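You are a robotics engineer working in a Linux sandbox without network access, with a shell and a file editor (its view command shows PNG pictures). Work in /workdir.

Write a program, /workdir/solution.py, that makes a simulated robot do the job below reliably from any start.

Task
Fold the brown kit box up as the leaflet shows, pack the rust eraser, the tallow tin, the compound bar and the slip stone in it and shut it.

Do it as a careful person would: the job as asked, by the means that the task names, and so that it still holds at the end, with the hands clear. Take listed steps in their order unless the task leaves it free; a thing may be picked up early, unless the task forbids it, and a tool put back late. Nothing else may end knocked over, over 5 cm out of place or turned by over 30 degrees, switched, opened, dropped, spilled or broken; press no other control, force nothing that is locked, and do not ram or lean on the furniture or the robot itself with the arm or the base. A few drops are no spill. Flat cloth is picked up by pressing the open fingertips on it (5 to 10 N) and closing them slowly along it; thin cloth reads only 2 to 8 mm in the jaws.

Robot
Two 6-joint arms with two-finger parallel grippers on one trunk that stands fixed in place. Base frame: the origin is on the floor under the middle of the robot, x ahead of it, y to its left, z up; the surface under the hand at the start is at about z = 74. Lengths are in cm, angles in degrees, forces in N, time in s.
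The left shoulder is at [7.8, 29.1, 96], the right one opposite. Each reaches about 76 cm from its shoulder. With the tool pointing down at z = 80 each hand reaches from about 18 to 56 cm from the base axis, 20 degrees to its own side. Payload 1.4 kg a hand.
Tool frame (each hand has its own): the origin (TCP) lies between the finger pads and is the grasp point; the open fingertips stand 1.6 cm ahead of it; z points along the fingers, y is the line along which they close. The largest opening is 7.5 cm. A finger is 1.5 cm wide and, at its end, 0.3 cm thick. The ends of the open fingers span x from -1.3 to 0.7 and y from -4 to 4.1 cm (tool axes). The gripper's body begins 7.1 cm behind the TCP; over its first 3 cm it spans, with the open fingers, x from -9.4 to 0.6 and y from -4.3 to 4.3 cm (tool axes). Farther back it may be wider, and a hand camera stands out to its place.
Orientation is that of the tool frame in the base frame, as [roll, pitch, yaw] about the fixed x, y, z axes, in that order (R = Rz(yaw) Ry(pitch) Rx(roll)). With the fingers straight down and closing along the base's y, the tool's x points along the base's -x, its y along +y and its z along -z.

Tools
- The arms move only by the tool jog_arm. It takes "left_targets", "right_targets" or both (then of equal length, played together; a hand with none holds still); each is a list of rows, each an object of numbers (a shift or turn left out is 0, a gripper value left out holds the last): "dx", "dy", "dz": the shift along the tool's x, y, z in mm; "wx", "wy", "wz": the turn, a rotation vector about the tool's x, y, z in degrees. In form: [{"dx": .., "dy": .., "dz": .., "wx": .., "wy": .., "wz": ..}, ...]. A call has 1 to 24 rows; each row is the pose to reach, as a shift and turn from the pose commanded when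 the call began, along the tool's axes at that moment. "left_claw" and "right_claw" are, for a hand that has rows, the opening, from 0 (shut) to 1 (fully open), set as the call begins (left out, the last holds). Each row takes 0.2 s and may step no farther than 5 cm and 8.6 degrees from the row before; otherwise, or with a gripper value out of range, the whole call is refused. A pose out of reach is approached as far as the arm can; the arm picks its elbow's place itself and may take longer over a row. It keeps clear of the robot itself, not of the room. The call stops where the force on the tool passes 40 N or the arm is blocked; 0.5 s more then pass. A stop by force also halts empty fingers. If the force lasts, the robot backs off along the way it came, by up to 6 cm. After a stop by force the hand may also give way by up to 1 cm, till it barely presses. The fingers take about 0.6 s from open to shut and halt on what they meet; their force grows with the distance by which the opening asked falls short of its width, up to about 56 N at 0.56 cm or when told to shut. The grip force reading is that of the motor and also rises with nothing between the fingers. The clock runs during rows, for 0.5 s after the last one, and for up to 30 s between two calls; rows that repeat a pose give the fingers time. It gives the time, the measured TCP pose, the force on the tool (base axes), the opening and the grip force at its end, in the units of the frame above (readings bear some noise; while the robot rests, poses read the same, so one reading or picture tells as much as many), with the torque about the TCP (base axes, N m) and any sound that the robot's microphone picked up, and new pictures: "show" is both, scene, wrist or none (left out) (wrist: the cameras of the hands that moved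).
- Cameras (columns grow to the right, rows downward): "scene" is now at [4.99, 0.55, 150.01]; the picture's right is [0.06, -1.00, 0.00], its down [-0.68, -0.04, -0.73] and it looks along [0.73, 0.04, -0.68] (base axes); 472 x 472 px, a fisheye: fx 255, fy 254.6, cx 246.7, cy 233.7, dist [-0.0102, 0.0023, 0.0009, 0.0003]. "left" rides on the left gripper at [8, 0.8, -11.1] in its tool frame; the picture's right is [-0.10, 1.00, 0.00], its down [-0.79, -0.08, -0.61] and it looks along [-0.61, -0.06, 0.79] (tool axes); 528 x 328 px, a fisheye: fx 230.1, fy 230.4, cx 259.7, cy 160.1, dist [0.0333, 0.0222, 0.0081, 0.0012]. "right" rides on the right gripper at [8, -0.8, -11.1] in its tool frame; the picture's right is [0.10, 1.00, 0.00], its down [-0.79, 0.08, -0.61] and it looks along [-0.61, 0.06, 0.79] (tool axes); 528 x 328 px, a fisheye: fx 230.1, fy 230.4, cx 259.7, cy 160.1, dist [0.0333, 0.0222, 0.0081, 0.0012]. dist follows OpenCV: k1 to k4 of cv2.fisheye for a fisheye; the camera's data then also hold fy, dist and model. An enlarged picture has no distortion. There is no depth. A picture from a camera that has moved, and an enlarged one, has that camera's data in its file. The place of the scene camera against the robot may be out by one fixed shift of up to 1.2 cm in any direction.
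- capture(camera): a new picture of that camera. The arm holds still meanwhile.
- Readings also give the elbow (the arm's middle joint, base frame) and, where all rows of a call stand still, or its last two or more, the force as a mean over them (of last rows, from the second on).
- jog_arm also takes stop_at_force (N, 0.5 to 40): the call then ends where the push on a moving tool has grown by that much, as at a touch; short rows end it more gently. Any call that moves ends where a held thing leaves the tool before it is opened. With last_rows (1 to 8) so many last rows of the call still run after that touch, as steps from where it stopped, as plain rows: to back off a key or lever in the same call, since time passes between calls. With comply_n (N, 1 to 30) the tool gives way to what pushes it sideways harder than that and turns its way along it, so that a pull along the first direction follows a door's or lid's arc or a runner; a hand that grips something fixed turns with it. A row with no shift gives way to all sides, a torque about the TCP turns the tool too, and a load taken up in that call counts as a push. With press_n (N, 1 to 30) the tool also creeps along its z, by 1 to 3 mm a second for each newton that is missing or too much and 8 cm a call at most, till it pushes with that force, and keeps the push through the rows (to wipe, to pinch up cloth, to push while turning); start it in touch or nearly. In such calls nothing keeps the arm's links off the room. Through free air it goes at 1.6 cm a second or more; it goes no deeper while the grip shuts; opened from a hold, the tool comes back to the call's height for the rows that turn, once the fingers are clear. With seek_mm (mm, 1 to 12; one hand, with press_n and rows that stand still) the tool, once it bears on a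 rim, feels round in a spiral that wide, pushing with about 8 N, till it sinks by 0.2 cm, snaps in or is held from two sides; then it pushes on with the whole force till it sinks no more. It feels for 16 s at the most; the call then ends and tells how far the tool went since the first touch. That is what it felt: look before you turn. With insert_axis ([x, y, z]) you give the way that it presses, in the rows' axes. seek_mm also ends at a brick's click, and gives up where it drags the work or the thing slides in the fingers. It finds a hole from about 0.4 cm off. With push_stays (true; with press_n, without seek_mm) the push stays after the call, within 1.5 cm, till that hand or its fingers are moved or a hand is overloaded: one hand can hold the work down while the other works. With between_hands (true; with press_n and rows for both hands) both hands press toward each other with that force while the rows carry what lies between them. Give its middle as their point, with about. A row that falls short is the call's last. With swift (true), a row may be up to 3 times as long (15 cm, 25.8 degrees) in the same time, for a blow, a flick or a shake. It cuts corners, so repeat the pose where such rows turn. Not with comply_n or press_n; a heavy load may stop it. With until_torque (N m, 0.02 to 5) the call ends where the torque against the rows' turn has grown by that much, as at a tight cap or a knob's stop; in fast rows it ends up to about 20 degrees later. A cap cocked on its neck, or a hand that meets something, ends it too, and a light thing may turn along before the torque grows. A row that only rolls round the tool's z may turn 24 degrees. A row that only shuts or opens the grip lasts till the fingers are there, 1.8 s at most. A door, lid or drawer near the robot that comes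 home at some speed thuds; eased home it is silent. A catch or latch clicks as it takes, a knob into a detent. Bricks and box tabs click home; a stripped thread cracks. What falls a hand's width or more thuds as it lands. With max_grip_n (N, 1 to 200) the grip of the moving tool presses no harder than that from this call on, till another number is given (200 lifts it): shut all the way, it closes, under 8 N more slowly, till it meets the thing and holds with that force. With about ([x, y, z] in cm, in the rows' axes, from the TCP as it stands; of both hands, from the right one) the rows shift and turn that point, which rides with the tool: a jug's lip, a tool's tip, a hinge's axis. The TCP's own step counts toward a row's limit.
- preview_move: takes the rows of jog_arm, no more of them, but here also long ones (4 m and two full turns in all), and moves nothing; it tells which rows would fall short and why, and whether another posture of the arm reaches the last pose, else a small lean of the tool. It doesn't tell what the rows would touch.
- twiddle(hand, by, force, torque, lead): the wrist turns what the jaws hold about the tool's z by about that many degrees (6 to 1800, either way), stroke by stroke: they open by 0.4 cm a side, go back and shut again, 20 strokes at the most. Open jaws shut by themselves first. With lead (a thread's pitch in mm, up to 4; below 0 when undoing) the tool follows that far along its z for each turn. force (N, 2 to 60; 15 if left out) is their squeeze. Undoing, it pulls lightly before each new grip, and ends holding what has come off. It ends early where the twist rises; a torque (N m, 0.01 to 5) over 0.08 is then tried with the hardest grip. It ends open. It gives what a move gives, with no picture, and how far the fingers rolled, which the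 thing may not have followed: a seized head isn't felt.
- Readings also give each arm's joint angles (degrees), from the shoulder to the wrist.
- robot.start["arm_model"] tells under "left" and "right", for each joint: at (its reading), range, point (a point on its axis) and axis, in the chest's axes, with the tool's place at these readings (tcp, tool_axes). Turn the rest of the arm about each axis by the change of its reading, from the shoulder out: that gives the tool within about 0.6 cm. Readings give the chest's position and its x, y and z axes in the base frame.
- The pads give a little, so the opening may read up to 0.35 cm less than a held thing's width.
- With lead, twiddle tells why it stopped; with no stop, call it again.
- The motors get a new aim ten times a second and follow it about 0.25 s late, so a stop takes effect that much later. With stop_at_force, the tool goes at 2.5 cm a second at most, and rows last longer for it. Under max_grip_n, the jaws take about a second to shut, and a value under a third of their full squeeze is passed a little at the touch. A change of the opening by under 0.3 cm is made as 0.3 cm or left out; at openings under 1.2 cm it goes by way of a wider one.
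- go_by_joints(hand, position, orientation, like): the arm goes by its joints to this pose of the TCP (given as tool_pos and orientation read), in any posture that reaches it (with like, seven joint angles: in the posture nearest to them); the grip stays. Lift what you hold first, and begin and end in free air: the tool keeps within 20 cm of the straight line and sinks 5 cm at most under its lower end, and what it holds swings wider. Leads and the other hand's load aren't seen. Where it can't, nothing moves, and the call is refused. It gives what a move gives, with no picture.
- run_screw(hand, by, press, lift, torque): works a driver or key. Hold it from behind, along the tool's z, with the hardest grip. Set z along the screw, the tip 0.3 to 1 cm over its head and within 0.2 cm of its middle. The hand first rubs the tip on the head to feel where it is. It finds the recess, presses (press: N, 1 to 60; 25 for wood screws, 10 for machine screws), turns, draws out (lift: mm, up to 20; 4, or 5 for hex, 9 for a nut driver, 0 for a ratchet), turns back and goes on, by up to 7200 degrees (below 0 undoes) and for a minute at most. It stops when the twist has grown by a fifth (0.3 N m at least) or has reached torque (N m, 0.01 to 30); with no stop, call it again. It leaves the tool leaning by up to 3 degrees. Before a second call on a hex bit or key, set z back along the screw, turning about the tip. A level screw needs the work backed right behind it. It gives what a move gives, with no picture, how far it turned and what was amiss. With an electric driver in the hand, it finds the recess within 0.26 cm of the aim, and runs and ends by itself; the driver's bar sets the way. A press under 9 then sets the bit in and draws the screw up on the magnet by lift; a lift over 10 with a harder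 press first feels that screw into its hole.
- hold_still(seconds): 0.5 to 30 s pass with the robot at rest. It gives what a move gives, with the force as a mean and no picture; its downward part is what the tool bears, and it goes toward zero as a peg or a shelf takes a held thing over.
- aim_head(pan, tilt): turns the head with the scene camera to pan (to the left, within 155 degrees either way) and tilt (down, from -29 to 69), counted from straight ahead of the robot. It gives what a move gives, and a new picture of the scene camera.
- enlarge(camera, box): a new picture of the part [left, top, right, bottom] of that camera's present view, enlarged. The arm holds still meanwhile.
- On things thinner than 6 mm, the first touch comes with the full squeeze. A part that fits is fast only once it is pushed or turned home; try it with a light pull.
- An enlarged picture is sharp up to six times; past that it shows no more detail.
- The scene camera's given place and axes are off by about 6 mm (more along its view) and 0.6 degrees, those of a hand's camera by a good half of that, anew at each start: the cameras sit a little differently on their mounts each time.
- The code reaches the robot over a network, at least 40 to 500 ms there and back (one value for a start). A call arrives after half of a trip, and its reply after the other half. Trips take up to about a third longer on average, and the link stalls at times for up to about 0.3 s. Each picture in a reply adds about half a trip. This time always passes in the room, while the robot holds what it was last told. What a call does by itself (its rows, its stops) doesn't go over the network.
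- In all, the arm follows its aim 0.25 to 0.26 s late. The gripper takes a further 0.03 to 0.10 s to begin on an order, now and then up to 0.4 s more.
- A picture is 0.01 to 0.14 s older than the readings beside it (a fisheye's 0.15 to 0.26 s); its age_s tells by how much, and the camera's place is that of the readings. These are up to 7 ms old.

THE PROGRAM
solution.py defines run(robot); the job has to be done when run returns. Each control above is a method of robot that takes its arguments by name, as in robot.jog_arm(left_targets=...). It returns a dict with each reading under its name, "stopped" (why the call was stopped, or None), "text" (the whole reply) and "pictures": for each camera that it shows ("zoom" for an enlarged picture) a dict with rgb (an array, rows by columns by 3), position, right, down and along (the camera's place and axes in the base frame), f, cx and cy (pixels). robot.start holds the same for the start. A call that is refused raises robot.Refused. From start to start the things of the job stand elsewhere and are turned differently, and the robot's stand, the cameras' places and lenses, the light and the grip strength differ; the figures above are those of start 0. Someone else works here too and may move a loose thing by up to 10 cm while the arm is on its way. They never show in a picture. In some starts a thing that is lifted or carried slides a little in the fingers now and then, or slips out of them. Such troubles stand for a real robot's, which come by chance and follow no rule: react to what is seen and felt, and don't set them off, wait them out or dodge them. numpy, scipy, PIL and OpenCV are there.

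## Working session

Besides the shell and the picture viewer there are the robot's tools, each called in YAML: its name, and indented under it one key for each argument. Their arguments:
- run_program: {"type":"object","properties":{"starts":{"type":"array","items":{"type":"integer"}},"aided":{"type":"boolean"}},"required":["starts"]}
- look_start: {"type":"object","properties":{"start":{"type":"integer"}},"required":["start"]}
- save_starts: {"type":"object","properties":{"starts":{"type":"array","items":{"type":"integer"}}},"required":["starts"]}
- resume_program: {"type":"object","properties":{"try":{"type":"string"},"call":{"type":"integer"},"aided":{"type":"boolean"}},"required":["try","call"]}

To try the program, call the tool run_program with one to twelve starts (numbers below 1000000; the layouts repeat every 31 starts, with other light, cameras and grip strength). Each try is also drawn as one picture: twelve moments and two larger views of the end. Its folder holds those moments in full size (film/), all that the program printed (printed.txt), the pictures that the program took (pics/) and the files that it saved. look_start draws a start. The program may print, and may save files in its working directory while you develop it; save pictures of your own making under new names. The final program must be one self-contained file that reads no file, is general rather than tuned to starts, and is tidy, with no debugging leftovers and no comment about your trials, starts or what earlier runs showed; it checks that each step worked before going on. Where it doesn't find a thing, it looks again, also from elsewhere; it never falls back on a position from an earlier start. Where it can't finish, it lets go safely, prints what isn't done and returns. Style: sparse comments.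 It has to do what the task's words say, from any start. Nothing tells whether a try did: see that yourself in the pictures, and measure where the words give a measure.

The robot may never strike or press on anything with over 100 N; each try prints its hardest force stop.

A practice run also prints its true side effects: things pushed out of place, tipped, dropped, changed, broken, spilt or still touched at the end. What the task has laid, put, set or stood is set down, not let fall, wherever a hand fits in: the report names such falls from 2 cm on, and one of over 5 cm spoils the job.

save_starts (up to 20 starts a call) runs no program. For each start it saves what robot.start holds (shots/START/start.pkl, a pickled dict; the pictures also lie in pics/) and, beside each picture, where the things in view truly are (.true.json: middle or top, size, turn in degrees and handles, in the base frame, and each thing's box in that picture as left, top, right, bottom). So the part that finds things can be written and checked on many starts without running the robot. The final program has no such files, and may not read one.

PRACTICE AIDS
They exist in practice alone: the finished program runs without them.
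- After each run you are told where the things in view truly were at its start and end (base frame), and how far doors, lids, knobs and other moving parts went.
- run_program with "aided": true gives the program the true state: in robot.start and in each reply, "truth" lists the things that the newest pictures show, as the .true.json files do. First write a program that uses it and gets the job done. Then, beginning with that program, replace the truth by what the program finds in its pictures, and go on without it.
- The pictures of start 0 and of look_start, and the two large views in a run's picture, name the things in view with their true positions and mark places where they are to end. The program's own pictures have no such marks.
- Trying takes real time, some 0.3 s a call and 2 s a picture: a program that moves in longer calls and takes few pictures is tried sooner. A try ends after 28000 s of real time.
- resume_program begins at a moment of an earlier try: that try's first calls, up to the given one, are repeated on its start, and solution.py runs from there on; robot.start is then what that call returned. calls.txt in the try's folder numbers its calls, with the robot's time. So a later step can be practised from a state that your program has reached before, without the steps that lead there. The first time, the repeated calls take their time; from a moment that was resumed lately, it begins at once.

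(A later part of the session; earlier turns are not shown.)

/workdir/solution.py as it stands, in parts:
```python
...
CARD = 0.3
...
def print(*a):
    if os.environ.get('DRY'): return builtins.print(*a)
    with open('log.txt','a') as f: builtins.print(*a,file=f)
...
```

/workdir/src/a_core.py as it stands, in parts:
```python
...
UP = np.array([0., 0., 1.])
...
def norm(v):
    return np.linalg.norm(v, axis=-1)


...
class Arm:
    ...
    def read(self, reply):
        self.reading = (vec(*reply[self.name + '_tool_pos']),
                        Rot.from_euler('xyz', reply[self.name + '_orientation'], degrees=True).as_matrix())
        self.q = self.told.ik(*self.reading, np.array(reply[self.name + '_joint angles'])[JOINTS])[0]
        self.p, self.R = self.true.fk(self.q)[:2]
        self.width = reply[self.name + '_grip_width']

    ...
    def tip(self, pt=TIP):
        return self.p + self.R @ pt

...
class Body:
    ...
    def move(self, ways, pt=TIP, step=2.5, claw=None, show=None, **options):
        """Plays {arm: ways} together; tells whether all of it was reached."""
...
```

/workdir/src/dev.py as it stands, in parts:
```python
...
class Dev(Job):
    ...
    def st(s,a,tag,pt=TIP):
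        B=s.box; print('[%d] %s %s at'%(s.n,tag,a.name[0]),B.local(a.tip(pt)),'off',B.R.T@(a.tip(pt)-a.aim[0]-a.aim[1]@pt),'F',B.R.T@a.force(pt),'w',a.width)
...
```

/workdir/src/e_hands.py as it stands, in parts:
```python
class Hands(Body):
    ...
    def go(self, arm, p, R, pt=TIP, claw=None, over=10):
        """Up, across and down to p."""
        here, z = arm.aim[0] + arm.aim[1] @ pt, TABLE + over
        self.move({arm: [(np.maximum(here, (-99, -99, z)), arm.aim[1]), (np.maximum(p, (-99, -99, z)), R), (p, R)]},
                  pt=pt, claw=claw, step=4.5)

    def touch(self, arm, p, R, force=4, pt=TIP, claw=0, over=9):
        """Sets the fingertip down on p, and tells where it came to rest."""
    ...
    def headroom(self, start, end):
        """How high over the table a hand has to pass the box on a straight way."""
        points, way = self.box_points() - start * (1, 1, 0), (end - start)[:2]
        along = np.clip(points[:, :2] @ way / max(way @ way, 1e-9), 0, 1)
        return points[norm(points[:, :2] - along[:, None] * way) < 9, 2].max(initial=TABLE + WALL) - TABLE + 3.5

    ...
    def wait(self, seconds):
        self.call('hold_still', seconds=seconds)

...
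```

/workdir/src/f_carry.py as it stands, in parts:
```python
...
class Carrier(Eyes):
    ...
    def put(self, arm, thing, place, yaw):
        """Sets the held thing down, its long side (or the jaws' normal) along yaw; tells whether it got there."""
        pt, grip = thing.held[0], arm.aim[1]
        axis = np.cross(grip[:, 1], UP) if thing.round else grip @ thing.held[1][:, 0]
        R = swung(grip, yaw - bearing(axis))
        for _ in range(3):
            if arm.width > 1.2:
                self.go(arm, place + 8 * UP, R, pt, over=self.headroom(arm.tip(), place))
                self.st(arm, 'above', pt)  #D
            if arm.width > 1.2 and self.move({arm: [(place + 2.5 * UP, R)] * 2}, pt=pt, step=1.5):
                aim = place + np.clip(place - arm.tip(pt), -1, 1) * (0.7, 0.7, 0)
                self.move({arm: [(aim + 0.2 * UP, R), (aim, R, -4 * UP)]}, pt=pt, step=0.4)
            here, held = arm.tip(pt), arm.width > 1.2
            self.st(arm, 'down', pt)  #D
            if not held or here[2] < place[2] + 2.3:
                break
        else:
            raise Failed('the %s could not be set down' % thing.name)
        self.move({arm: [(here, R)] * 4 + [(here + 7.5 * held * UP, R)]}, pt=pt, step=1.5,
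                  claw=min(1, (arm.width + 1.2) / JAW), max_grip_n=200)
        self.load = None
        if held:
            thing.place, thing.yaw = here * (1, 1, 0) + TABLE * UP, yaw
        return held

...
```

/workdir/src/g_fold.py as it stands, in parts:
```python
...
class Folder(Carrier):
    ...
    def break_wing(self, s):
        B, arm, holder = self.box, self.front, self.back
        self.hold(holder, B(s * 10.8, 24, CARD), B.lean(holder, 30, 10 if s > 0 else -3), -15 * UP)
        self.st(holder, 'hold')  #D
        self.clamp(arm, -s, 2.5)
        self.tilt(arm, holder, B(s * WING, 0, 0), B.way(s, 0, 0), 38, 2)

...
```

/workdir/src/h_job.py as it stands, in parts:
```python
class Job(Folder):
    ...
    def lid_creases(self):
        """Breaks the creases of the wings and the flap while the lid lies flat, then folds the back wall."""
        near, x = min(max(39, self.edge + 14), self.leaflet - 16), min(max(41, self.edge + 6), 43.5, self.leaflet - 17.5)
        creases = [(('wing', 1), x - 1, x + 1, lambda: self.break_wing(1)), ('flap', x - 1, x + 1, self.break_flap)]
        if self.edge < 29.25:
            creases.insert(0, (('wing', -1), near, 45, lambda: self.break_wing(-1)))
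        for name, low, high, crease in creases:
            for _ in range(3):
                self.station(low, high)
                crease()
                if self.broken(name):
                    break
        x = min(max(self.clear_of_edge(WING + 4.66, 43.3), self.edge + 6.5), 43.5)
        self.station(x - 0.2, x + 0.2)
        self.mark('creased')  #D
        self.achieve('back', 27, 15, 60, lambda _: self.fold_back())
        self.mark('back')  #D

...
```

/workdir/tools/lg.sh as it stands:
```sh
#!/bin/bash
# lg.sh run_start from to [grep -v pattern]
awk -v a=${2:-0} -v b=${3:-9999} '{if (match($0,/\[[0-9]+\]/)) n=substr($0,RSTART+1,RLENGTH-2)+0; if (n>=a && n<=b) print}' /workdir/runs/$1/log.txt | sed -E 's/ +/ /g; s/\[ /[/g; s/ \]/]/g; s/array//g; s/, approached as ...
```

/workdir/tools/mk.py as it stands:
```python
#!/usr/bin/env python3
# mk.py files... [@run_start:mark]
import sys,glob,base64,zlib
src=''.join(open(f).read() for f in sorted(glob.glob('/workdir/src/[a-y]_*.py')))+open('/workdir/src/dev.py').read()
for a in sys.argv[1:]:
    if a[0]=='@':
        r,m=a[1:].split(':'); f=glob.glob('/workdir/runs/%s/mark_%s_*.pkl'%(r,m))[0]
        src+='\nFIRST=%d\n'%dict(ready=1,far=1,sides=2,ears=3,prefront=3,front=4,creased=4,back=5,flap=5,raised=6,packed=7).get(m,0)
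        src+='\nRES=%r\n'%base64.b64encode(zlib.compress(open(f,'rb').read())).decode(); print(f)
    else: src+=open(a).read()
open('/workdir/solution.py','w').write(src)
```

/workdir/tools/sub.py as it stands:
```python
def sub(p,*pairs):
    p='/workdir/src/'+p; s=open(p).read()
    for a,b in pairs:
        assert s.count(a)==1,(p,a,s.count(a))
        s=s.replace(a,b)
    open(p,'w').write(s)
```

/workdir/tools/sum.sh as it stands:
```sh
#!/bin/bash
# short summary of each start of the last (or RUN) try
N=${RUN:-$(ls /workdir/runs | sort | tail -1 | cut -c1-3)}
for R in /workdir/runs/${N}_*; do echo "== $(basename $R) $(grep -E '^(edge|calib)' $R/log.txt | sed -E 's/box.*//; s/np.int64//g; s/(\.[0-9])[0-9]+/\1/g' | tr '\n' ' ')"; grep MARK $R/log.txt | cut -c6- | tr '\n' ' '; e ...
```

run_program:
  starts: [107,139,171,204,236,269]
  aided: true

```text
start 107: the program ran to its end; ended at 1155 s after 556 calls; force stops 0; side effects: care box on the floor; picture: runs/081_start107/film.png
truly, at the start (base frame, cm): brown kit box middle [47.9, -3.3, 74.1], turned -10.0 degrees; rust eraser middle [46.5, 39.0, 75.0], turned 72.0 degrees; brown kit box inside top [47.9, -3.2, 74.3], turned -10.0 degrees; tallow tin middle [45.2, -41.2, 75.0], turned 40.0 degrees; compound bar middle [50.1, 28.4, 75.3], turned -136.0 degrees; slip stone middle [65.3, -46.5, 74.9], turned -41.0 degrees; brown kit box left back ear middle [37.6, 9.9, 74.1], turned to 0.0 degrees (shut 90.0, open 0.0); brown kit box left side middle [35.7, -1.2, 74.1], turned to 0.0 degrees (shut 90.0, open 0.0); brown kit box left lid wing middle [40.6, 20.9, 74.1], turned to 0.0 degrees (shut 90.0, open 0.0); brown kit box left front ear middle [33.8, -12.3, 74.1],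 turned to 0.0 degrees (shut 90.0, open 0.0); brown kit box back wall middle [49.8, 7.9, 74.1], turned to 0.0 degrees (shut 90.0, open 0.0); brown kit box lid middle [51.7, 18.7, 74.1], turned to -0.0 degrees (shut 90.0, open 0.0); brown kit box front wall middle [46.0, -14.6, 74.1], turned to -0.0 degrees (shut 90.0, open 0.0); brown kit box wall top middle [45.4, -17.6, 74.1], turned to 0.0 degrees (shut 90.0, open 0.0); brown kit box inner wall middle [44.9, -20.6, 74.1], turned to 0.0 degrees (shut 90.0, open 0.0); brown kit box lid flap middle [53.5, 29.0, 74.1], turned to -0.0 degrees (shut 90.0, open 0.0)
truly, at the end (base frame, cm): brown kit box middle [23.8, -44.9, 0.1], turned -45.0 degrees; rust eraser middle [46.8, 39.2, 75.0], turned 67.0 degrees; brown kit box inside top [23.9, -44.8, 0.3], turned -45.0 degrees; tallow tin middle [43.0, -36.4, 75.0], turned 39.0 degrees; compound bar middle [37.8, 42.5, 75.0], turned -157.0 degrees; slip stone middle [53.5, -36.9, 74.9], turned -8.0 degrees; post cap middle [41.5, 65.0, 74.8], turned -90.0 degrees; post cap middle [46.7, 65.0, 74.8], turned -90.0 degrees; post cap middle [51.9, 65.0, 74.8], turned -90.0 degrees
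truly, parts that move: brown kit box left back ear turns from 90 (shut) to 0 (open) degrees: 0 at the start, -27.9 to 167.2 on the way, 90.4 at the end; brown kit box left side turns from 90 (shut) to 0 (open) degrees: 0 at the start, -1.6 to 146.7 on the way, 88.7 at the end; brown kit box left lid wing turns from 90 (shut) to 0 (open) degrees: 0 at the start, -0.8 to 166.7 on the way, 96.5 at the end; brown kit box left front ear turns from 90 (shut) to 0 (open) degrees: 0 at the start, -27.9 to 168.3 on the way, 89.6 at the end; brown kit box back wall turns from 90 (shut) to 0 (open) degrees: 0 at the start, -2.9 to 90.5 on the way, 32.1 at the end; brown kit box lid turns from 90 (shut) to 0 (open) degrees: -0 at the start, -0.9 to 31.1 on the way, 12.1 at the end; brown kit box front wall turns from 90 (shut) to 0 (open) degrees: -0 at the start, -4 to 90.9 on the way, 89.6 at the end; brown kit box wall top turns from 90 (shut) to 0 (open) degrees: 0 at the start, 0 to 97.8 on the way, 80.3 at the end

start 139: the program ran to its end; ended at 1244 s after 636 calls; force stops 0; side effects: none; picture: runs/081_start139/film.png
truly, at the start (base frame, cm): brown kit box middle [34.8, -0.3, 74.1], turned 9.0 degrees; rust eraser middle [34.5, 34.3, 75.3], turned -98.0 degrees; brown kit box inside top [34.8, -0.1, 74.3], turned 9.0 degrees; tallow tin middle [31.3, -32.4, 75.0], turned -39.0 degrees; compound bar middle [55.2, 24.4, 75.0], turned 129.0 degrees; slip stone middle [53.0, -26.5, 74.9], turned -17.0 degrees; brown kit box front wall middle [36.5, -11.6, 74.1], turned to -0.0 degrees (shut 90.0, open 0.0); brown kit box wall top middle [37.0, -14.6, 74.1], turned to 0.0 degrees (shut 90.0, open 0.0); brown kit box left front ear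 middle [24.3, -13.3, 74.2], turned to -0.0 degrees (shut 90.0, open 0.0); brown kit box inner wall middle [37.5, -17.6, 74.1], turned to 0.0 degrees (shut 90.0, open 0.0); brown kit box left side middle [22.5, -2.2, 74.1], turned to -0.0 degrees (shut 90.0, open 0.0); brown kit box back wall middle [33.1, 11.0, 74.1], turned to -0.0 degrees (shut 90.0, open 0.0); brown kit box lid middle [31.4, 21.8, 74.2], turned to 0.0 degrees (shut 90.0, open 0.0); brown kit box left back ear middle [20.8, 9.0, 74.1], turned to 0.0 degrees (shut 90.0, open 0.0); brown kit box left lid wing middle [20.2, 20.4, 74.2], turned to 0.0 degrees (shut 90.0, open 0.0); brown kit box right front ear middle [48.8, -9.5, 74.1], turned to 0.0 degrees (shut 90.0, open 0.0)
truly, at the end (base frame, cm): brown kit box middle [40.8, -6.4, 74.1], turned 0.0 degrees; brown kit box wall top middle [40.8, -14.8, 79.7], turned to 80.5 degrees (shut 90.0, open 0.0); brown kit box front wall middle [40.8, -15.1, 76.9], turned to 89.6 degrees (shut 90.0, open 0.0); brown kit box inner wall middle [40.8, -14.4, 77.1], turned to 98.6 degrees (shut 90.0, open 0.0); brown kit box lid flap middle [40.8, -13.9, 76.7], turned to 85.4 degrees (shut 90.0, open 0.0); brown kit box left side middle [31.1, -6.4, 76.9], turned to 89.7 degrees (shut 90.0, open 0.0); brown kit box left lid wing middle [31.7, -6.0, 77.2], turned to 93.7 degrees (shut 90.0, open 0.0); brown kit box lid middle [40.8, -5.7, 79.3], turned to 94.4 degrees (shut 90.0, open 0.0); brown kit box left back ear middle [34.1, 1.9, 76.9], turned to 89.9 degrees (shut 90.0, open 0.0); brown kit box back wall middle [40.8, 2.3, 76.9], turned to 87.9 degrees (shut 90.0, open 0.0); brown kit box right lid wing middle [49.7, -6.0, 77.2], turned to 97.5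 degrees (shut 90.0, open 0.0); brown kit box right side middle [50.5, -6.4, 76.9], turned to 89.7 degrees (shut 90.0, open 0.0)
truly, parts that move: brown kit box front wall turns from 90 (shut) to 0 (open) degrees: -0 at the start, -0 to 90.7 on the way, 89.6 at the end; brown kit box wall top turns from 90 (shut) to 0 (open) degrees: 0 at the start, 0 to 98.3 on the way, 80.5 at the end; brown kit box left front ear turns from 90 (shut) to 0 (open) degrees: -0 at the start, -43.4 to 168.8 on the way, 89.6 at the end; brown kit box inner wall turns from 90 (shut) to 0 (open) degrees: 0 at the start, 0 to 108.8 on the way, 98.6 at the end; brown kit box left side turns from 90 (shut) to 0 (open) degrees: -0 at the start, -0 to 150.6 on the way, 89.7 at the end; brown kit box back wall turns from 90 (shut) to 0 (open) degrees: -0 at the start, -2.3 to 90.5 on the way, 87.9 at the end; brown kit box lid turns from 90 (shut) to 0 (open) degrees: 0 at the start, -0.5 to 94.4 on the way, 94.4 at the end; brown kit box left back ear turns from 90 (shut) to 0 (open) degrees: 0 at the start, -43.4 to 167.5 on the way, 89.9 at the end

start 171: the program ran to its end; ended at 1203 s after 630 calls; force stops 0; side effects: none; picture: runs/081_start171/film.png
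truly, at the start (base frame, cm): brown kit box middle [44.9, -9.4, 74.1], turned 14.0 degrees; rust eraser middle [48.0, 36.6, 75.0], turned 96.0 degrees; brown kit box inside top [44.9, -9.2, 74.3], turned 14.0 degrees; tallow tin middle [52.6, -48.2, 75.0], turned 98.0 degrees; compound bar middle [51.4, 23.7, 75.2], turned -68.0 degrees; slip stone middle [53.5, -56.7, 74.9], turned -174.0 degrees; brown kit box left front ear middle [35.6, -23.3, 74.1], turned to 0.0 degrees (shut 90.0, open 0.0); brown kit box left side middle [32.9, -12.3, 74.1], turned to -0.0 degrees (shut 90.0, open 0.0); brown kit box front wall middle [47.7, -20.4, 74.1], turned to -0.0 degrees (shut 90.0, open 0.0); brown kit box wall top middle [48.4, -23.4, 74.1], turned to 0.0 degrees (shut 90.0, open 0.0); brown kit box left lid wing middle [28.5, 9.9, 74.1], turned to 0.0 degrees (shut 90.0, open 0.0); brown kit box inner wall middle [49.1, -26.4, 74.1], turned to 0.0 degrees (shut 90.0, open 0.0); brown kit box left back ear middle [30.2, -1.4, 74.1], turned to 0.0 degrees (shut 90.0, open 0.0); brown kit box lid middle [39.6, 12.3, 74.1], turned to -0.0 degrees (shut 90.0, open 0.0); brown kit box back wall middle [42.2, 1.7, 74.1], turned to 0.0 degrees (shut 90.0, open 0.0); brown kit box lid flap middle [37.0, 22.5, 74.1], turned to 0.0 degrees (shut 90.0, open 0.0)
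truly, at the end (base frame, cm): brown kit box middle [39.8, -5.2, 74.1], turned 1.0 degrees; brown kit box wall top middle [40.0, -13.5, 79.7], turned to 81.0 degrees (shut 90.0, open 0.0); brown kit box front wall middle [40.0, -13.9, 76.9], turned to 89.6 degrees (shut 90.0, open 0.0); brown kit box inner wall middle [40.0, -13.1, 77.0], turned to 98.1 degrees (shut 90.0, open 0.0); brown kit box lid flap middle [40.0, -12.7, 76.7], turned to 85.4 degrees (shut 90.0, open 0.0); post cap middle [41.7, 60.0, 74.8], turned -90.0 degrees; post cap middle [46.9, 60.0, 74.8], turned -90.0 degrees; brown kit box left side middle [30.2, -5.3, 76.9], turned to 89.7 degrees (shut 90.0, open 0.0); brown kit box left lid wing middle [30.8, -4.9, 77.2], turned to 93.5 degrees (shut 90.0, open 0.0); brown kit box lid middle [39.8, -4.5, 79.3], turned to 94.4 degrees (shut 90.0, open 0.0); post cap middle [52.1, 60.0, 74.8], turned -90.0 degrees; brown kit box left back ear middle [33.0, 3.0, 76.9], turned to 89.9 degrees (shut 90.0, open 0.0); brown kit box back wall middle [39.7, 3.6, 76.9], turned to 87.9 degrees (shut 90.0, open 0.0); brown kit box right lid wing middle [48.8, -4.6, 77.2], turned to 96.7 degrees (shut 90.0, open 0.0); brown kit box right side middle [49.5, -5.0, 76.9], turned to 89.7 degrees (shut 90.0, open 0.0); walnut rail middle [35.0, 72.0, 74.6], turned -90.0 degrees
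truly, parts that move: brown kit box left front ear turns from 90 (shut) to 0 (open) degrees: 0 at the start, -56.7 to 168.4 on the way, 89.6 at the end; brown kit box left side turns from 90 (shut) to 0 (open) degrees: -0 at the start, -0.3 to 154.3 on the way, 89.7 at the end; brown kit box front wall turns from 90 (shut) to 0 (open) degrees: -0 at the start, -0.1 to 90.6 on the way, 89.6 at the end; brown kit box wall top turns from 90 (shut) to 0 (open) degrees: 0 at the start, 0 to 98.4 on the way, 81 at the end; brown kit box left lid wing turns from 90 (shut) to 0 (open) degrees: 0 at the start, -0.1 to 164.7 on the way, 93.5 at the end; brown kit box inner wall turns from 90 (shut) to 0 (open) degrees: 0 at the start, 0 to 108.5 on the way, 98.1 at the end; brown kit box left back ear turns from 90 (shut) to 0 (open) degrees: 0 at the start, -56.7 to 166.8 on the way, 89.9 at the end; brown kit box lid turns from 90 (shut) to 0 (open) degrees: -0 at the start, -0.6 to 94.4 on the way, 94.4 at the end

start 204: the program ran to its end; ended at 1325 s after 636 calls; force stops 0; side effects: none; picture: runs/081_start204/film.png
truly, at the start (base frame, cm): brown kit box middle [48.2, 9.7, 74.2], turned 156.0 degrees; rust eraser middle [47.2, 40.4, 75.0], turned -179.0 degrees; brown kit box inside top [48.2, 9.6, 74.3], turned 156.0 degrees; tallow tin middle [41.2, -29.1, 75.0], turned 85.0 degrees; compound bar middle [56.8, 36.1, 75.0], turned 127.0 degrees; slip stone middle [45.0, -36.5, 74.9], turned -151.0 degrees; brown kit box right side middle [36.9, 14.8, 74.2], turned to -0.0 degrees (shut 90.0, open 0.0); brown kit box right lid wing middle [28.6, -6.3, 74.2], turned to 0.0 degrees (shut 90.0, open 0.0); brown kit box right back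 ear middle [32.3, 4.5, 74.2], turned to -0.0 degrees (shut 90.0, open 0.0); brown kit box right front ear middle [41.6, 25.1, 74.2], turned to 0.0 degrees (shut 90.0, open 0.0); brown kit box lid middle [39.1, -10.6, 74.2], turned to 0.1 degrees (shut 90.0, open 0.0); brown kit box lid flap middle [34.8, -20.2, 74.1], turned to -0.0 degrees (shut 90.0, open 0.0); brown kit box back wall middle [43.5, -0.7, 74.2], turned to -0.1 degrees (shut 90.0, open 0.0); brown kit box front wall middle [52.9, 20.1, 74.2], turned to 0.0 degrees (shut 90.0, open 0.0); brown kit box wall top middle [54.2, 22.9, 74.2], turned to -0.0 degrees (shut 90.0, open 0.0); brown kit box left lid wing middle [49.2, -15.6, 74.2], turned to -0.0 degrees (shut 90.0, open 0.0)
truly, at the end (base frame, cm): brown kit box middle [38.6, 5.0, 74.1], turned -179.0 degrees; brown kit box wall top middle [38.5, 13.3, 79.7], turned to 80.1 degrees (shut 90.0, open 0.0); brown kit box right front ear middle [31.8, 13.2, 76.9], turned to 89.6 degrees (shut 90.0, open 0.0); brown kit box front wall middle [38.5, 13.7, 76.9], turned to 89.6 degrees (shut 90.0, open 0.0); brown kit box inner wall middle [38.5, 12.9, 77.1], turned to 99.1 degrees (shut 90.0, open 0.0); brown kit box lid flap middle [38.5, 12.5, 76.7], turned to 85.5 degrees (shut 90.0, open 0.0); brown kit box lid middle [38.6, 4.3, 79.3], turned to 94.3 degrees (shut 90.0, open 0.0); brown kit box right side middle [28.9, 4.9, 76.9], turned to 89.7 degrees (shut 90.0, open 0.0); brown kit box right lid wing middle [29.6, 4.5, 77.2], turned to 95.4 degrees (shut 90.0, open 0.0); brown kit box right back ear middle [31.9, -3.4, 76.9], turned to 90.0 degrees (shut 90.0, open 0.0); brown kit box back wall middle [38.7, -3.8, 76.9], turned to 88.0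 degrees (shut 90.0, open 0.0); brown kit box left lid wing middle [47.6, 4.6, 77.2], turned to 96.1 degrees (shut 90.0, open 0.0); brown kit box left side middle [48.3, 5.1, 76.9], turned to 89.7 degrees (shut 90.0, open 0.0)
truly, parts that move: brown kit box right side turns from 90 (shut) to 0 (open) degrees: -0 at the start, -0 to 144.5 on the way, 89.7 at the end; brown kit box right lid wing turns from 90 (shut) to 0 (open) degrees: 0 at the start, -0.2 to 168.2 on the way, 95.4 at the end; brown kit box right back ear turns from 90 (shut) to 0 (open) degrees: -0 at the start, -22.8 to 168.4 on the way, 90 at the end; brown kit box right front ear turns from 90 (shut) to 0 (open) degrees: 0 at the start, -22.8 to 166.7 on the way, 89.6 at the end; brown kit box lid turns from 90 (shut) to 0 (open) degrees: 0.1 at the start, -0.6 to 94.3 on the way, 94.3 at the end; brown kit box lid flap turns from 90 (shut) to 0 (open) degrees: -0 at the start, -0.1 to 115.1 on the way, 85.5 at the end; brown kit box back wall turns from 90 (shut) to 0 (open) degrees: -0.1 at the start, -4.8 to 90.5 on the way, 88 at the end; brown kit box front wall turns from 90 (shut) to 0 (open) degrees: 0 at the start, 0 to 90.7 on the way, 89.6 at the end

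start 236: the program ran to its end; ended at 1396 s after 595 calls; force stops 0; side effects: none; picture: runs/081_start236/film.png
truly, at the start (base frame, cm): brown kit box middle [40.4, 10.0, 74.1], turned 10.0 degrees; rust eraser middle [48.8, 43.5, 75.2], turned 46.0 degrees; brown kit box inside top [40.3, 10.2, 74.3], turned 10.0 degrees; tallow tin middle [54.4, -23.8, 75.0], turned 98.0 degrees; compound bar middle [31.3, 41.4, 75.3], turned 11.0 degrees; slip stone middle [27.7, -35.7, 74.9], turned 76.0 degrees; brown kit box left front ear middle [30.0, -3.2, 74.1], turned to 0.0 degrees (shut 90.0, open 0.0); brown kit box inner wall middle [43.3, -7.3, 74.1], turned to 0.0 degrees (shut 90.0, open 0.0); brown kit box wall top middle [42.8, -4.3, 74.1], turned to 0.0 degrees (shut 90.0, open 0.0); brown kit box front wall middle [42.3, -1.2, 74.1], turned to 0.0 degrees (shut 90.0, open 0.0); brown kit box left back ear middle [26.2, 19.0, 74.1], turned to 0.0 degrees (shut 90.0, open 0.0); brown kit box left side middle [28.1, 7.9, 74.1], turned to 0.0 degrees (shut 90.0, open 0.0); brown kit box back wall middle [38.4, 21.3, 74.2], turned to 0.0 degrees (shut 90.0, open 0.0); brown kit box left lid wing middle [25.3, 30.4, 74.1], turned to 0.0 degrees (shut 90.0, open 0.0); brown kit box lid middle [36.6, 32.0, 74.1], turned to -0.0 degrees (shut 90.0, open 0.0); brown kit box right front ear middle [54.5, 1.0, 74.2], turned to 0.0 degrees (shut 90.0, open 0.0)
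truly, at the end (base frame, cm): brown kit box middle [41.1, -5.9, 74.1], turned 0.0 degrees; brown kit box wall top middle [41.1, -14.3, 79.7], turned to 80.4 degrees (shut 90.0, open 0.0); brown kit box left front ear middle [34.4, -14.2, 76.9], turned to 89.6 degrees (shut 90.0, open 0.0); brown kit box front wall middle [41.1, -14.6, 76.9], turned to 89.6 degrees (shut 90.0, open 0.0); brown kit box inner wall middle [41.1, -13.9, 77.1], turned to 98.7 degrees (shut 90.0, open 0.0); brown kit box lid flap middle [41.1, -13.4, 76.7], turned to 85.5 degrees (shut 90.0, open 0.0); brown kit box left side middle [31.5, -5.9, 76.9], turned to 89.7 degrees (shut 90.0, open 0.0); brown kit box left lid wing middle [32.2, -5.5, 77.2], turned to 97.8 degrees (shut 90.0, open 0.0); brown kit box lid middle [41.1, -5.2, 79.3], turned to 94.3 degrees (shut 90.0, open 0.0); brown kit box left back ear middle [34.4, 2.4, 76.9], turned to 89.6 degrees (shut 90.0, open 0.0); brown kit box back wall middle [41.2, 2.8, 76.9], turned to 87.9 degrees (shut 90.0, open 0.0); brown kit box right lid wing middle [50.1, -5.5, 77.2], turned to 97.0 degrees (shut 90.0, open 0.0); brown kit box right side middle [50.8, -5.9, 76.9], turned to 89.7 degrees (shut 90.0, open 0.0)
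truly, parts that move: brown kit box left front ear turns from 90 (shut) to 0 (open) degrees: 0 at the start, -59.8 to 167.5 on the way, 89.6 at the end; brown kit box inner wall turns from 90 (shut) to 0 (open) degrees: 0 at the start, 0 to 109.6 on the way, 98.7 at the end; brown kit box wall top turns from 90 (shut) to 0 (open) degrees: 0 at the start, 0 to 98.2 on the way, 80.4 at the end; brown kit box front wall turns from 90 (shut) to 0 (open) degrees: 0 at the start, 0 to 90.6 on the way, 89.6 at the end; brown kit box left back ear turns from 90 (shut) to 0 (open) degrees: 0 at the start, -59.8 to 167 on the way, 89.6 at the end; brown kit box left side turns from 90 (shut) to 0 (open) degrees: 0 at the start, 0 to 155.3 on the way, 89.7 at the end; brown kit box back wall turns from 90 (shut) to 0 (open) degrees: 0 at the start, -5.2 to 90.5 on the way, 87.9 at the end; brown kit box left lid wing turns from 90 (shut) to 0 (open) degrees: 0 at the start, 0 to 170 on the way, 97.8 at the end

start 269: the program ran to its end; ended at 1258 s after 605 calls; force stops 0; side effects: none; picture: runs/081_start269/film.png
truly, at the start (base frame, cm): brown kit box middle [50.2, -5.4, 74.1], turned 34.0 degrees; rust eraser middle [39.5, 26.4, 75.3], turned 58.0 degrees; brown kit box inside top [50.1, -5.2, 74.3], turned 34.0 degrees; tallow tin middle [42.5, -43.4, 75.0], turned 48.0 degrees; compound bar middle [58.7, 32.0, 75.0], turned 121.0 degrees; slip stone middle [56.3, -40.2, 74.9], turned 161.0 degrees; brown kit box left lid wing middle [28.2, 7.1, 74.1], turned to -0.0 degrees (shut 90.0, open 0.0); brown kit box lid middle [37.8, 13.2, 74.1], turned to -0.0 degrees (shut 90.0, open 0.0); brown kit box left back ear middle [33.6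, -2.9, 74.1], turned to 0.0 degrees (shut 90.0, open 0.0); brown kit box back wall middle [43.8, 4.1, 74.1], turned to 0.0 degrees (shut 90.0, open 0.0); brown kit box lid flap middle [31.9, 21.8, 74.1], turned to -0.0 degrees (shut 90.0, open 0.0); brown kit box right lid wing middle [47.0, 19.8, 74.2], turned to 0.0 degrees (shut 90.0, open 0.0); brown kit box left side middle [39.9, -12.3, 74.1], turned to -0.0 degrees (shut 90.0, open 0.0); brown kit box right back ear middle [54.2, 10.9, 74.2], turned to 0.0 degrees (shut 90.0, open 0.0); brown kit box left front ear middle [46.2, -21.6, 74.2], turned to -0.0 degrees (shut 90.0, open 0.0); brown kit box right side middle [60.5, 1.6, 74.2], turned to 0.0 degrees (shut 90.0, open 0.0)
truly, at the end (base frame, cm): brown kit box middle [41.3, -6.4, 74.1], turned -3.0 degrees; brown kit box wall top middle [40.8, -14.7, 79.7], turned to 81.2 degrees (shut 90.0, open 0.0); brown kit box front wall middle [40.8, -15.1, 76.9], turned to 89.6 degrees (shut 90.0, open 0.0); brown kit box inner wall middle [40.9, -14.4, 77.0], turned to 98.0 degrees (shut 90.0, open 0.0); brown kit box lid flap middle [40.9, -13.9, 76.7], turned to 85.3 degrees (shut 90.0, open 0.0); brown kit box left side middle [31.6, -5.9, 76.9], turned to 89.7 degrees (shut 90.0, open 0.0); brown kit box left lid wing middle [32.3, -5.5, 77.2], turned to 95.4 degrees (shut 90.0, open 0.0); brown kit box lid middle [41.3, -5.7, 79.3], turned to 94.4 degrees (shut 90.0, open 0.0); post cap middle [41.5, 65.0, 74.8], turned -90.0 degrees; brown kit box left back ear middle [35.0, 2.3, 76.9], turned to 89.9 degrees (shut 90.0, open 0.0); post cap middle [46.7, 65.0, 74.8], turned -90.0 degrees; brown kit box back wall middle [41.7, 2.3, 76.9], turned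 to 87.9 degrees (shut 90.0, open 0.0); brown kit box right lid wing middle [50.2, -6.4, 77.2], turned to 98.1 degrees (shut 90.0, open 0.0); brown kit box right side middle [50.9, -6.9, 76.9], turned to 89.7 degrees (shut 90.0, open 0.0); post cap middle [51.9, 65.0, 74.8], turned -90.0 degrees
truly, parts that move: brown kit box left lid wing turns from 90 (shut) to 0 (open) degrees: -0 at the start, -0 to 168 on the way, 95.4 at the end; brown kit box lid turns from 90 (shut) to 0 (open) degrees: -0 at the start, -0.6 to 94.4 on the way, 94.4 at the end; brown kit box left back ear turns from 90 (shut) to 0 (open) degrees: 0 at the start, -26.5 to 167.5 on the way, 89.9 at the end; brown kit box back wall turns from 90 (shut) to 0 (open) degrees: 0 at the start, -5.8 to 90.5 on the way, 87.9 at the end; brown kit box lid flap turns from 90 (shut) to 0 (open) degrees: -0 at the start, -0 to 112.3 on the way, 85.3 at the end; brown kit box right lid wing turns from 90 (shut) to 0 (open) degrees: 0 at the start, 0 to 172 on the way, 98.1 at the end; brown kit box left side turns from 90 (shut) to 0 (open) degrees: -0 at the start, -2.2 to 145.8 on the way, 89.7 at the end; brown kit box right back ear turns from 90 (shut) to 0 (open) degrees: 0 at the start, -27.9 to 168.6 on the way, 89.4 at the end
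```

```bash
cd /workdir && tools/sum.sh 12 | grep -v "held thing\|click, click"
```

```text
== 081_start107 edge 33.0 leaflet 75.5  calibration [(7), (7)] calibration [(6), (5)] 
room 39 ready 64 far 108 sides 136 ears 261 prefront 281 front 322 creased 374 back 393 flap 467 raised 481 
  [544]  left: row 22 (row 22: the arm would meet the robot's body; short by 2.2 cm and 0.0 degrees)
  [545]  left: row 1 (row 1: the arm would meet the robot's body; short by 1.1 cm and 0.0 degrees)
  [546]  left: row 2 (row 2: the arm would meet the robot's body; short by 1.2 cm and 1.0 degrees)
  [547]  left: row 1 (row 1: the arm would meet the robot's body; short by 1.3 cm and 0.0 degrees)
  [548]  left: row 2 (row 2: the arm would meet the robot's body; short by 1.3 cm and 1.0 degrees)
  [549]  left: row 1 (row 1: the arm would meet the robot's body; short by 1.3 cm and 0.0 degrees)
Stopped: the compound bar could not be set down. Not done: packing, shutting the lid.
  SOUND 553 thud
== 081_start139 edge 20.0 leaflet 64.0  calibration [(6), (6)] calibration [(7), (7)] 
room 93 ready 125 far 168 sides 211 ears 306 prefront 320 front 363 creased 417 back 436 flap 533 raised 547 packed 606 
The box is folded, packed and shut.
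== 081_start171 edge 27.5 leaflet 67.0  calibration [(6), (7)] calibration [(6), (6)] 
room 42 ready 76 far 119 sides 173 ears 292 prefront 306 front 365 creased 439 back 458 flap 531 raised 545 packed 600 
  [79] stopped in row 3 (left hand): the arm was blocked (hand on something outside); the command
The box is folded, packed and shut.
== 081_start204 edge 26.5 leaflet 63.5  calibration [(6), (7)] calibration [(6), (7)] 
room 28 ready 58 far 99 sides 160 ears 254 prefront 268 front 318 creased 425 back 444 flap 516 raised 530 packed 606 
The box is folded, packed and shut.
== 081_start236 edge 23.5 leaflet 68.5  calibration [(7), (6)] calibration [(7), (6)] 
room 50 ready 84 far 129 sides 172 ears 248 prefront 262 front 305 creased 404 back 423 flap 496 raised 510 packed 565 
The box is folded, packed and shut.
== 081_start269 edge 32.0 leaflet 75.5  calibration [(5), (7)] calibration [(6), (5)] 
room 28 ready 75 far 119 sides 146 ears 280 prefront 294 front 335 creased 399 back 418 flap 490 raised 504 packed 575 
The box is folded, packed and shut.
```

```bash
cd /workdir && tools/lg.sh 081_start107 467 9999 | cut -c1-165 | head -50; sed -n '481,520p' runs/081_start107/calls.txt | awk '{printf "%s:%s ", $1, substr($4,1,3)}'; echo; ls runs/081_start107/pics/*.png | sed 's/.*\///; s/.png//' | tail -30 | tr '\n' ' '
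```

```text
[467] look (41.0 -5.9 -5) q=0.99 flap=67: flap 62, back 29 | 40.7 -5.0 -4 
MARK flap 467
[470] hold r at [0.4 -1.8 -0.1] off [-0 -0.3 -0.5] F [-0.2 2 -13.6] w 0.0
[474] 90: lid 6, back 88 | 40.7 -5.0 -4 
[474] 90 l at [-0.2 7.6 18.8] off [-0.2 -0.3 -0.3] F [-0.3 0.5 0.7] w 0.0
 wall 89 lid 6
[476] 30: lid 31, back 91 | 40.7 -5.0 -4 
[476] 30 l at [-0.1 1.7 17] off [-0.1 -0.2 -0.3] F [0.2 -0.7 0.3] w 0.0
 wall 91 lid 31
[481] look (41.0 -5.8 -4) q=0.99 back=45: lid 14, back 42 | 40.8 -5.1 -4 
MARK raised 481
 eraser [2.6 44.4 1] 76 tin [6.9 -35.7 1] 44 bar [-7.1 47 1] 26 stone [14.9 -30.8 0.9] -4
[486] look (40.9 -5.9 -4) q=0.99 : | 40.8 -5.1 -4 
 [493] stopped in row 4 (left hand): the held thing left the tool; the commanded pose is now the 
[493] above l at [3 44.5 20] off [-0 0 0] F [-0 -0 -0] w 1.52
[496] down l at [3.4 3.6 -0.3] off [-0.3 0.6 -0.6] F [-0.2 -0.3 -2.7] w 0.0
[504] look (31.0 -30.5 -13) q=0.71 : back 32 | 28.8 -30.8 -24 tilt 24
[513] look (30.8 -31.5 -14) q=0.71 : | 28.8 -30.8 -24 tilt 23
[528] look (38.9 -11.8 -30) q=0.73 : inner 99 | 28.8 -30.9 -23 tilt 23
[536] look (30.5 -31.4 -18) q=0.78 : | 28.8 -30.9 -23 tilt 23
 [544] left hand out of reach: row 22 (row 22: the arm would meet the robot's body; short by 2.2 cm and 0.0 degrees)
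[544] above l at [-4 3.4 10.4] off [-0 -0 0] F [0 -0 0] w 2.95
 [545] left hand out of reach: row 1 (row 1: the arm would meet the robot's body; short by 1.1 cm and 0.0 degrees)
[545] down l at [-4.1 3.3 10.4] off [0 0 -0] F [-0 0 -0] w 2.95
 [546] left hand out of reach: row 2 (row 2: the arm would meet the robot's body; short by 1.2 cm and 1.0 degrees)
[546] above l at [-4.1 3.3 10.4] off [-0 0 -0] F [0 -0 0] w 2.95
 [547] left hand out of reach: row 1 (row 1: the arm would meet the robot's body; short by 1.3 cm and 0.0 degrees)
[547] down l at [-4.1 3.3 10.4] off [-0 0 -0] F [0 -0 0] w 2.95
 [548] left hand out of reach: row 2 (row 2: the arm would meet the robot's body; short by 1.3 cm and 1.0 degrees)
[548] above l at [-4.1 3.3 10.4] off [-0 0 -0] F [0 -0 0] w 2.95
 [549] left hand out of reach: row 1 (row 1: the arm would meet the robot's body; short by 1.3 cm and 0.0 degrees)
[549] down l at [-4.1 3.3 10.4] off [-0 0 -0] F [0 -0 0] w 2.95
Stopped: the compound bar could not be set down. Not done: packing, shutting the lid.
[550] above l at [-16.5 71.1 7] off [-0.4 -0.5 -1] F [-8.2 -6.4 11.1] w 2.95
[552] down l at [-15.5 72 -0.1] off [0.3 -0.1 -0.1] F [-8.3 -6.6 4.2] w 2.95
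 SOUND 553 thud
481:enl 482:jog 483:enl 484:enl 485:jog 486:enl 487:jog 488:cap 489:jog 490:jog 491:jog 492:jog 493:jog 494:jog 495:jog 496:jog 497:jog 498:jog 499:enl 500:jog 501:enl 502:enl 503:enl 504:enl 505:enl 506:enl 507:jog 508:enl 509:jog 510:enl 511:enl 512:enl 513:enl 514:jog 515:jog 516:cap 517:jog 518:jog 519:jog 520:jog 
530_zoom 532_zoom 533_zoom 535_zoom 538_left 549_zoom 551_zoom 552_zoom 553_zoom 554_zoom 555_zoom 556_zoom 558_zoom 560_zoom 561_zoom 562_zoom 563_zoom 566_right 574_zoom 576_zoom 577_zoom 578_zoom 579_zoom 580_zoom 581_zoom 583_zoom 585_zoom 586_zoom 587_zoom 590_left 
```

```bash
cd /workdir && python3 - <<'E'
exec(open('tools/sub.py').read())
sub('e_hands.py',
('''"""Up, across and down to p."""''','''"""Up, across and down to p; tells whether it got there."""'''),
("""                  pt=pt, claw=claw, step=4.5)
""","""                  pt=pt, claw=claw, step=4.5)
        return norm(arm.tip(pt) - p) < 3
"""))
sub('f_carry.py',
("""            if arm.width > 1.2:
                self.go(arm, place + 8 * UP, R, pt, over=self.headroom(arm.tip(), place))
                self.st(arm, 'above', pt)  #D
            if arm.width > 1.2 and self.move({arm: [(place + 2.5 * UP, R)] * 2}, pt=pt, step=1.5):
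                aim = place + np.clip(place - arm.tip(pt), -1, 1) * (0.7, 0.7, 0)
                self.move({arm: [(aim + 0.2 * UP, R), (aim, R, -4 * UP)]}, pt=pt, step=0.4)
            here, held""","""            if (self.go(arm, place + 8 * UP, R, pt, over=self.headroom(arm.tip(), place)) and arm.width > 1.2
                    and self.move({arm: [(place + 2.5 * UP, R)] * 2}, pt=pt, step=1.5)):
                aim = place + np.clip(place - arm.tip(pt), -1, 1) * (0.7, 0.7, 0)
                self.move({arm: [(aim + 0.2 * UP, R), (aim, R, -4 * UP)]}, pt=pt, step=0.4)
            self.wait(0.5)
            here, held"""))
E
cat > tools/looks.sh <<'E'
#!/bin/bash
# looks.sh run_start from to : the looks on one line
/workdir/tools/lg.sh $1 $2 $3 "look|MARK" | sed -E 's/ q=[0-9.]+//; s/look //; s/:.*//; s/[][]//g' | tr '\n' ';'; echo
E
chmod +x tools/looks.sh; tools/looks.sh 081_start139 0 93; tools/looks.sh 081_start139 436 533; tools/looks.sh 081_start171 173 292; tools/looks.sh 081_start204 318 425;  tools/looks.sh 081_start236 305 404; tools/looks.sh 081_start269 146 280; tools/looks.sh 081_start107 136 281
```

```text
16 (35.6 -0.1 8) ;36 (35.6 -0.1 8) ;50 (35.6 -0.1 8) ;66 (35.6 -0.1 8) ;93 (35.6 -0.1 8) ;MARK room 93;
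436 (41.5 -6.3 -0) back=27;MARK back 436;462 (41.5 -6.4 -1) wing+=98;488 (41.4 -6.4 -1) wing-=63;511 (41.4 -6.4 -1) wing-=93;533 (41.4 -6.4 -1) flap=66;MARK flap 533;
173 (41.8 -5.9 4) side-=90;MARK sides 173;192 (41.3 -5.5 6) ear--=92;204 (41.1 -5.6 6) ;214 (40.8 -5.7 5) ;224 (40.8 -5.8 4) ;233 (40.7 -5.9 3) ;252 (40.0 -5.5 1) ear+-=91;272 (40.0 -5.9 3) ear++=96;292 (40.2 -6.2 1) ear-+=94;MARK ears 292;
318 (39.8 6.3 -2) front=90;MARK front 318;332 (39.4 6.5 -4) wing-=0;339 (40.3 6.1 -2) ;353 (40.1 6.3 -4) wing-=4;367 (40.4 6.1 -7) wing-=2;376 (40.6 5.8 -6) ;384 (40.5 5.8 -6) ;391 (40.9 6.1 -3) ;405 (39.8 6.5 -1) wing+=15;419 (38.8 7.0 2) flap=8;425 (37.9 6.1 1) ;MARK creased 425;
305 (41.5 -6.5 3) front=91;MARK front 305;319 (42.2 -6.5 6) wing-=5;327 (42.7 -6.1 2) ;341 (43.6 -6.0 4) wing-=8;353 (42.8 -5.9 3) ;364 (42.7 -6.0 3) ;378 (42.6 -6.1 1) wing+=15;392 (42.1 -6.3 -1) flap=5;404 (41.5 -6.1 -1) ;MARK creased 404;
146 (41.6 -6.1 7) side-=86;MARK sides 146;155 (43.2 -6.0 4) ;162 (43.3 -5.9 2) ;181 (43.9 -5.6 4) ear--=91;193 (43.4 -5.9 2) ;212 (43.5 -5.6 0) ear+-=90;240 (43.2 -5.5 -6) ear++=95;250 (43.3 -5.9 -3) ;261 (43.1 -6.0 -3) ;280 (43.4 -6.2 -4) ear-+=93;MARK ears 280;
136 (41.7 -6.4 1) side-=86;MARK sides 136;144 (44.6 -6.0 1) ;163 (44.9 -5.7 2) ear--=94;172 (43.5 -6.0 1) ;204 (43.6 -4.8 6) ear+-=84;214 (43.1 -5.6 3) ;234 (42.7 -6.0 4) ear++=94;242 (44.4 -6.0 2) ;261 (44.6 -6.3 -1) ear-+=93;MARK ears 261;267 (43.2 -6.0 -1) ;281 (43.1 -5.9 -0) front=7;MARK prefront 281;
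```

```bash
cd /workdir && tools/lg.sh 081_start204 318 367 | cut -c1-135 | head -22; echo; tools/lg.sh 081_start236 305 341 | cut -c1-135 | head -14; echo; tools/lg.sh 081_start139 463 488 | cut -c1-135;  tools/lg.sh 081_start139 392 417 "wing-" | cut -c1-135
```

```text
[318] look (39.8 6.3 -2) q=0.98 front=90: | 40.7 5.8 177 
MARK front 318
[321] hold r at [-11.3 24.5 0.6] off [-0 0.2 -0.1] F [-0.2 -0.4 -15] w 0.0
[323] clamp l at [9.9 2.4 2.7] off [0.3 -0.1 1.2] F [-0 1.6 -4.5] w 0.22
[325] tilt: wing- 13 | 38.6 5.8 177 tilt 36
[325] top l at [4.4 2.5 14.8] off [0.2 0.1 0.9] F [1.6 1.9 -2.6] w 0.2
[332] look (39.4 6.5 -4) q=0.98 wing-=0: wing- 1 | 40.3 6.1 176 
[339] look (40.3 6.1 -2) q=0.99 : | 41.2 5.7 177 
[342] hold r at [-11.3 24.5 0.6] off [-0 0.2 -0.1] F [-0.2 -0.2 -14.1] w 0.0
[344] clamp l at [9.9 2.7 2.5] off [0.3 0.2 1] F [-0.5 0.6 -3.5] w 0.22
[346] tilt: wing- 28, lid 3, back -3 | 39.2 5.7 176 tilt 37
[346] top l at [4.5 2.8 14.3] off [0.1 0.1 0.6] F [0.5 1.4 -1.2] w 0.22
[353] look (40.1 6.3 -4) q=0.99 wing-=4: wing- 9, lid 0, back 0 | 41.0 5.9 175 
[356] hold r at [-11.1 24.6 0.6] off [-0.2 0.4 -0.3] F [-0.6 0.2 -12.7] w 0.0
[358] clamp l at [10.2 2.6 2] off [0.6 0.1 0.5] F [-1 0.2 -1.4] w 0.23
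[360] tilt: wing- 14, lid 2, back -4 | 38.9 5.7 173 tilt 38
[360] top l at [5 3 14.3] off [0.1 0.4 0.8] F [0.2 1 -1.1] w 0.22
[367] look (40.4 6.1 -7) q=0.98 wing-=2: wing- 8, lid 0, back 0 | 41.3 5.7 172 

[305] look (41.5 -6.5 3) q=0.99 front=91: | 41.1 -6.3 4 
MARK front 305
[308] hold l at [-11 24.7 0.4] off [0.1 0.2 -0.2] F [0.1 -0.2 -12.7] w 0.0
[310] clamp r at [9.8 2.3 1.7] off [0.1 -0.2 0.2] F [-0.3 0.4 -0.8] w 0.24
[312] tilt: wing- 36, back -3 | 39.2 -6.4 4 tilt 36
[312] top r at [5.2 2.3 13] off [0.4 -0 0] F [-2.9 -0.9 3.1] w 0.22
[319] look (42.2 -6.5 6) q=0.99 wing-=5: wing- 10, back 0 | 41.8 -6.4 6 
[327] look (42.7 -6.1 2) q=0.99 : | 42.3 -5.9 3 
[330] hold l at [-10.8 24.5 0.5] off [0 0.3 -0.2] F [-0.2 -0.2 -13.1] w 0.0
[332] clamp r at [10.2 2.3 1.2] off [0.6 -0.2 -0.3] F [-0.5 0.1 1.9] w 0.22
[334] tilt: wing- 36, lid 3, back -3 | 40.7 -5.8 4 tilt 36
[334] top r at [5.8 2.4 12.7] off [0.4 0.1 -0.1] F [-3.2 -1 4.2] w 0.22
[341] look (43.6 -6.0 4) q=0.99 wing-=8: wing- 12, lid 0, back 0 | 43.2 -5.8 5 

[465] hold r at [2.7 18.1 0.3] off [-0.4 -0.1 -0.3] F [-2 -0.2 -11.3] w 0.0
[466] lid held: | 40.8 -5.5 0 tilt 25
[468] down l at [-15.4 25.3 0.5] off [-0.3 0.3 0] F [0.4 -2.1 -6] w 7.49
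[469] in l at [-13.7 25.4 0.6] off [-0.1 0.4 0.1] F [4.6 -3 -6.9] w 7.5
[471] lift: wing- 44 | 40.8 -5.5 0 tilt 25
[471] 60 l at [-12.4 25.3 3] off [-1 0.3 -0.3] F [5.9 -0.7 3.4] w 7.5
[479] over: wing- 66 | 40.8 -5.5 0 tilt 25
[479] over l at [-5.2 25.7 0.9] off [0.7 0.7 -0.4] F [-0.2 -0.8 -0.5] w 7.49
[488] look (41.4 -6.4 -1) q=0.99 wing-=63: | 40.7 -6.5 0 
```

```bash
cd /workdir && python3 - <<'E'
exec(open('tools/sub.py').read())
sub('g_fold.py',("B(s * 10.8, 24, CARD)","B(s * 10.5, 24, CARD)"))
sub('h_job.py',("min(max(39, self.edge + 14), self.leaflet - 16)","min(max(39, self.edge + 15), self.leaflet - 16)"),("if self.edge < 29.25:","if self.edge < 28.25:"))
E
cat > tools/final.py <<'E'
#!/usr/bin/env python3
# builds the final solution.py: no dev code, no #D lines
import glob,re,ast,sys
src=''.join(open(f).read() for f in sorted(glob.glob('/workdir/src/[a-y]_*.py')))
src=''.join(l for l in src.splitlines(True) if not l.rstrip().endswith('#D'))
ast.parse(src)
open(sys.argv[1] if len(sys.argv)>1 else '/workdir/solution.py','w').write(src)
print(len(src.splitlines()),'lines, longest',max(map(len,src.splitlines())))
E
python3 tools/final.py /tmp/final.py; python3 -m pyflakes /tmp/final.py 2>&1 | head; python3 tools/mk.py; python3 -c "print([31*k+l for k,l in zip(range(9,20),(22,27,29,30,4))])"
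```

```text
1534 lines, longest 133
python3.13: No module named pyflakes
[301, 337, 370, 402, 407]
```

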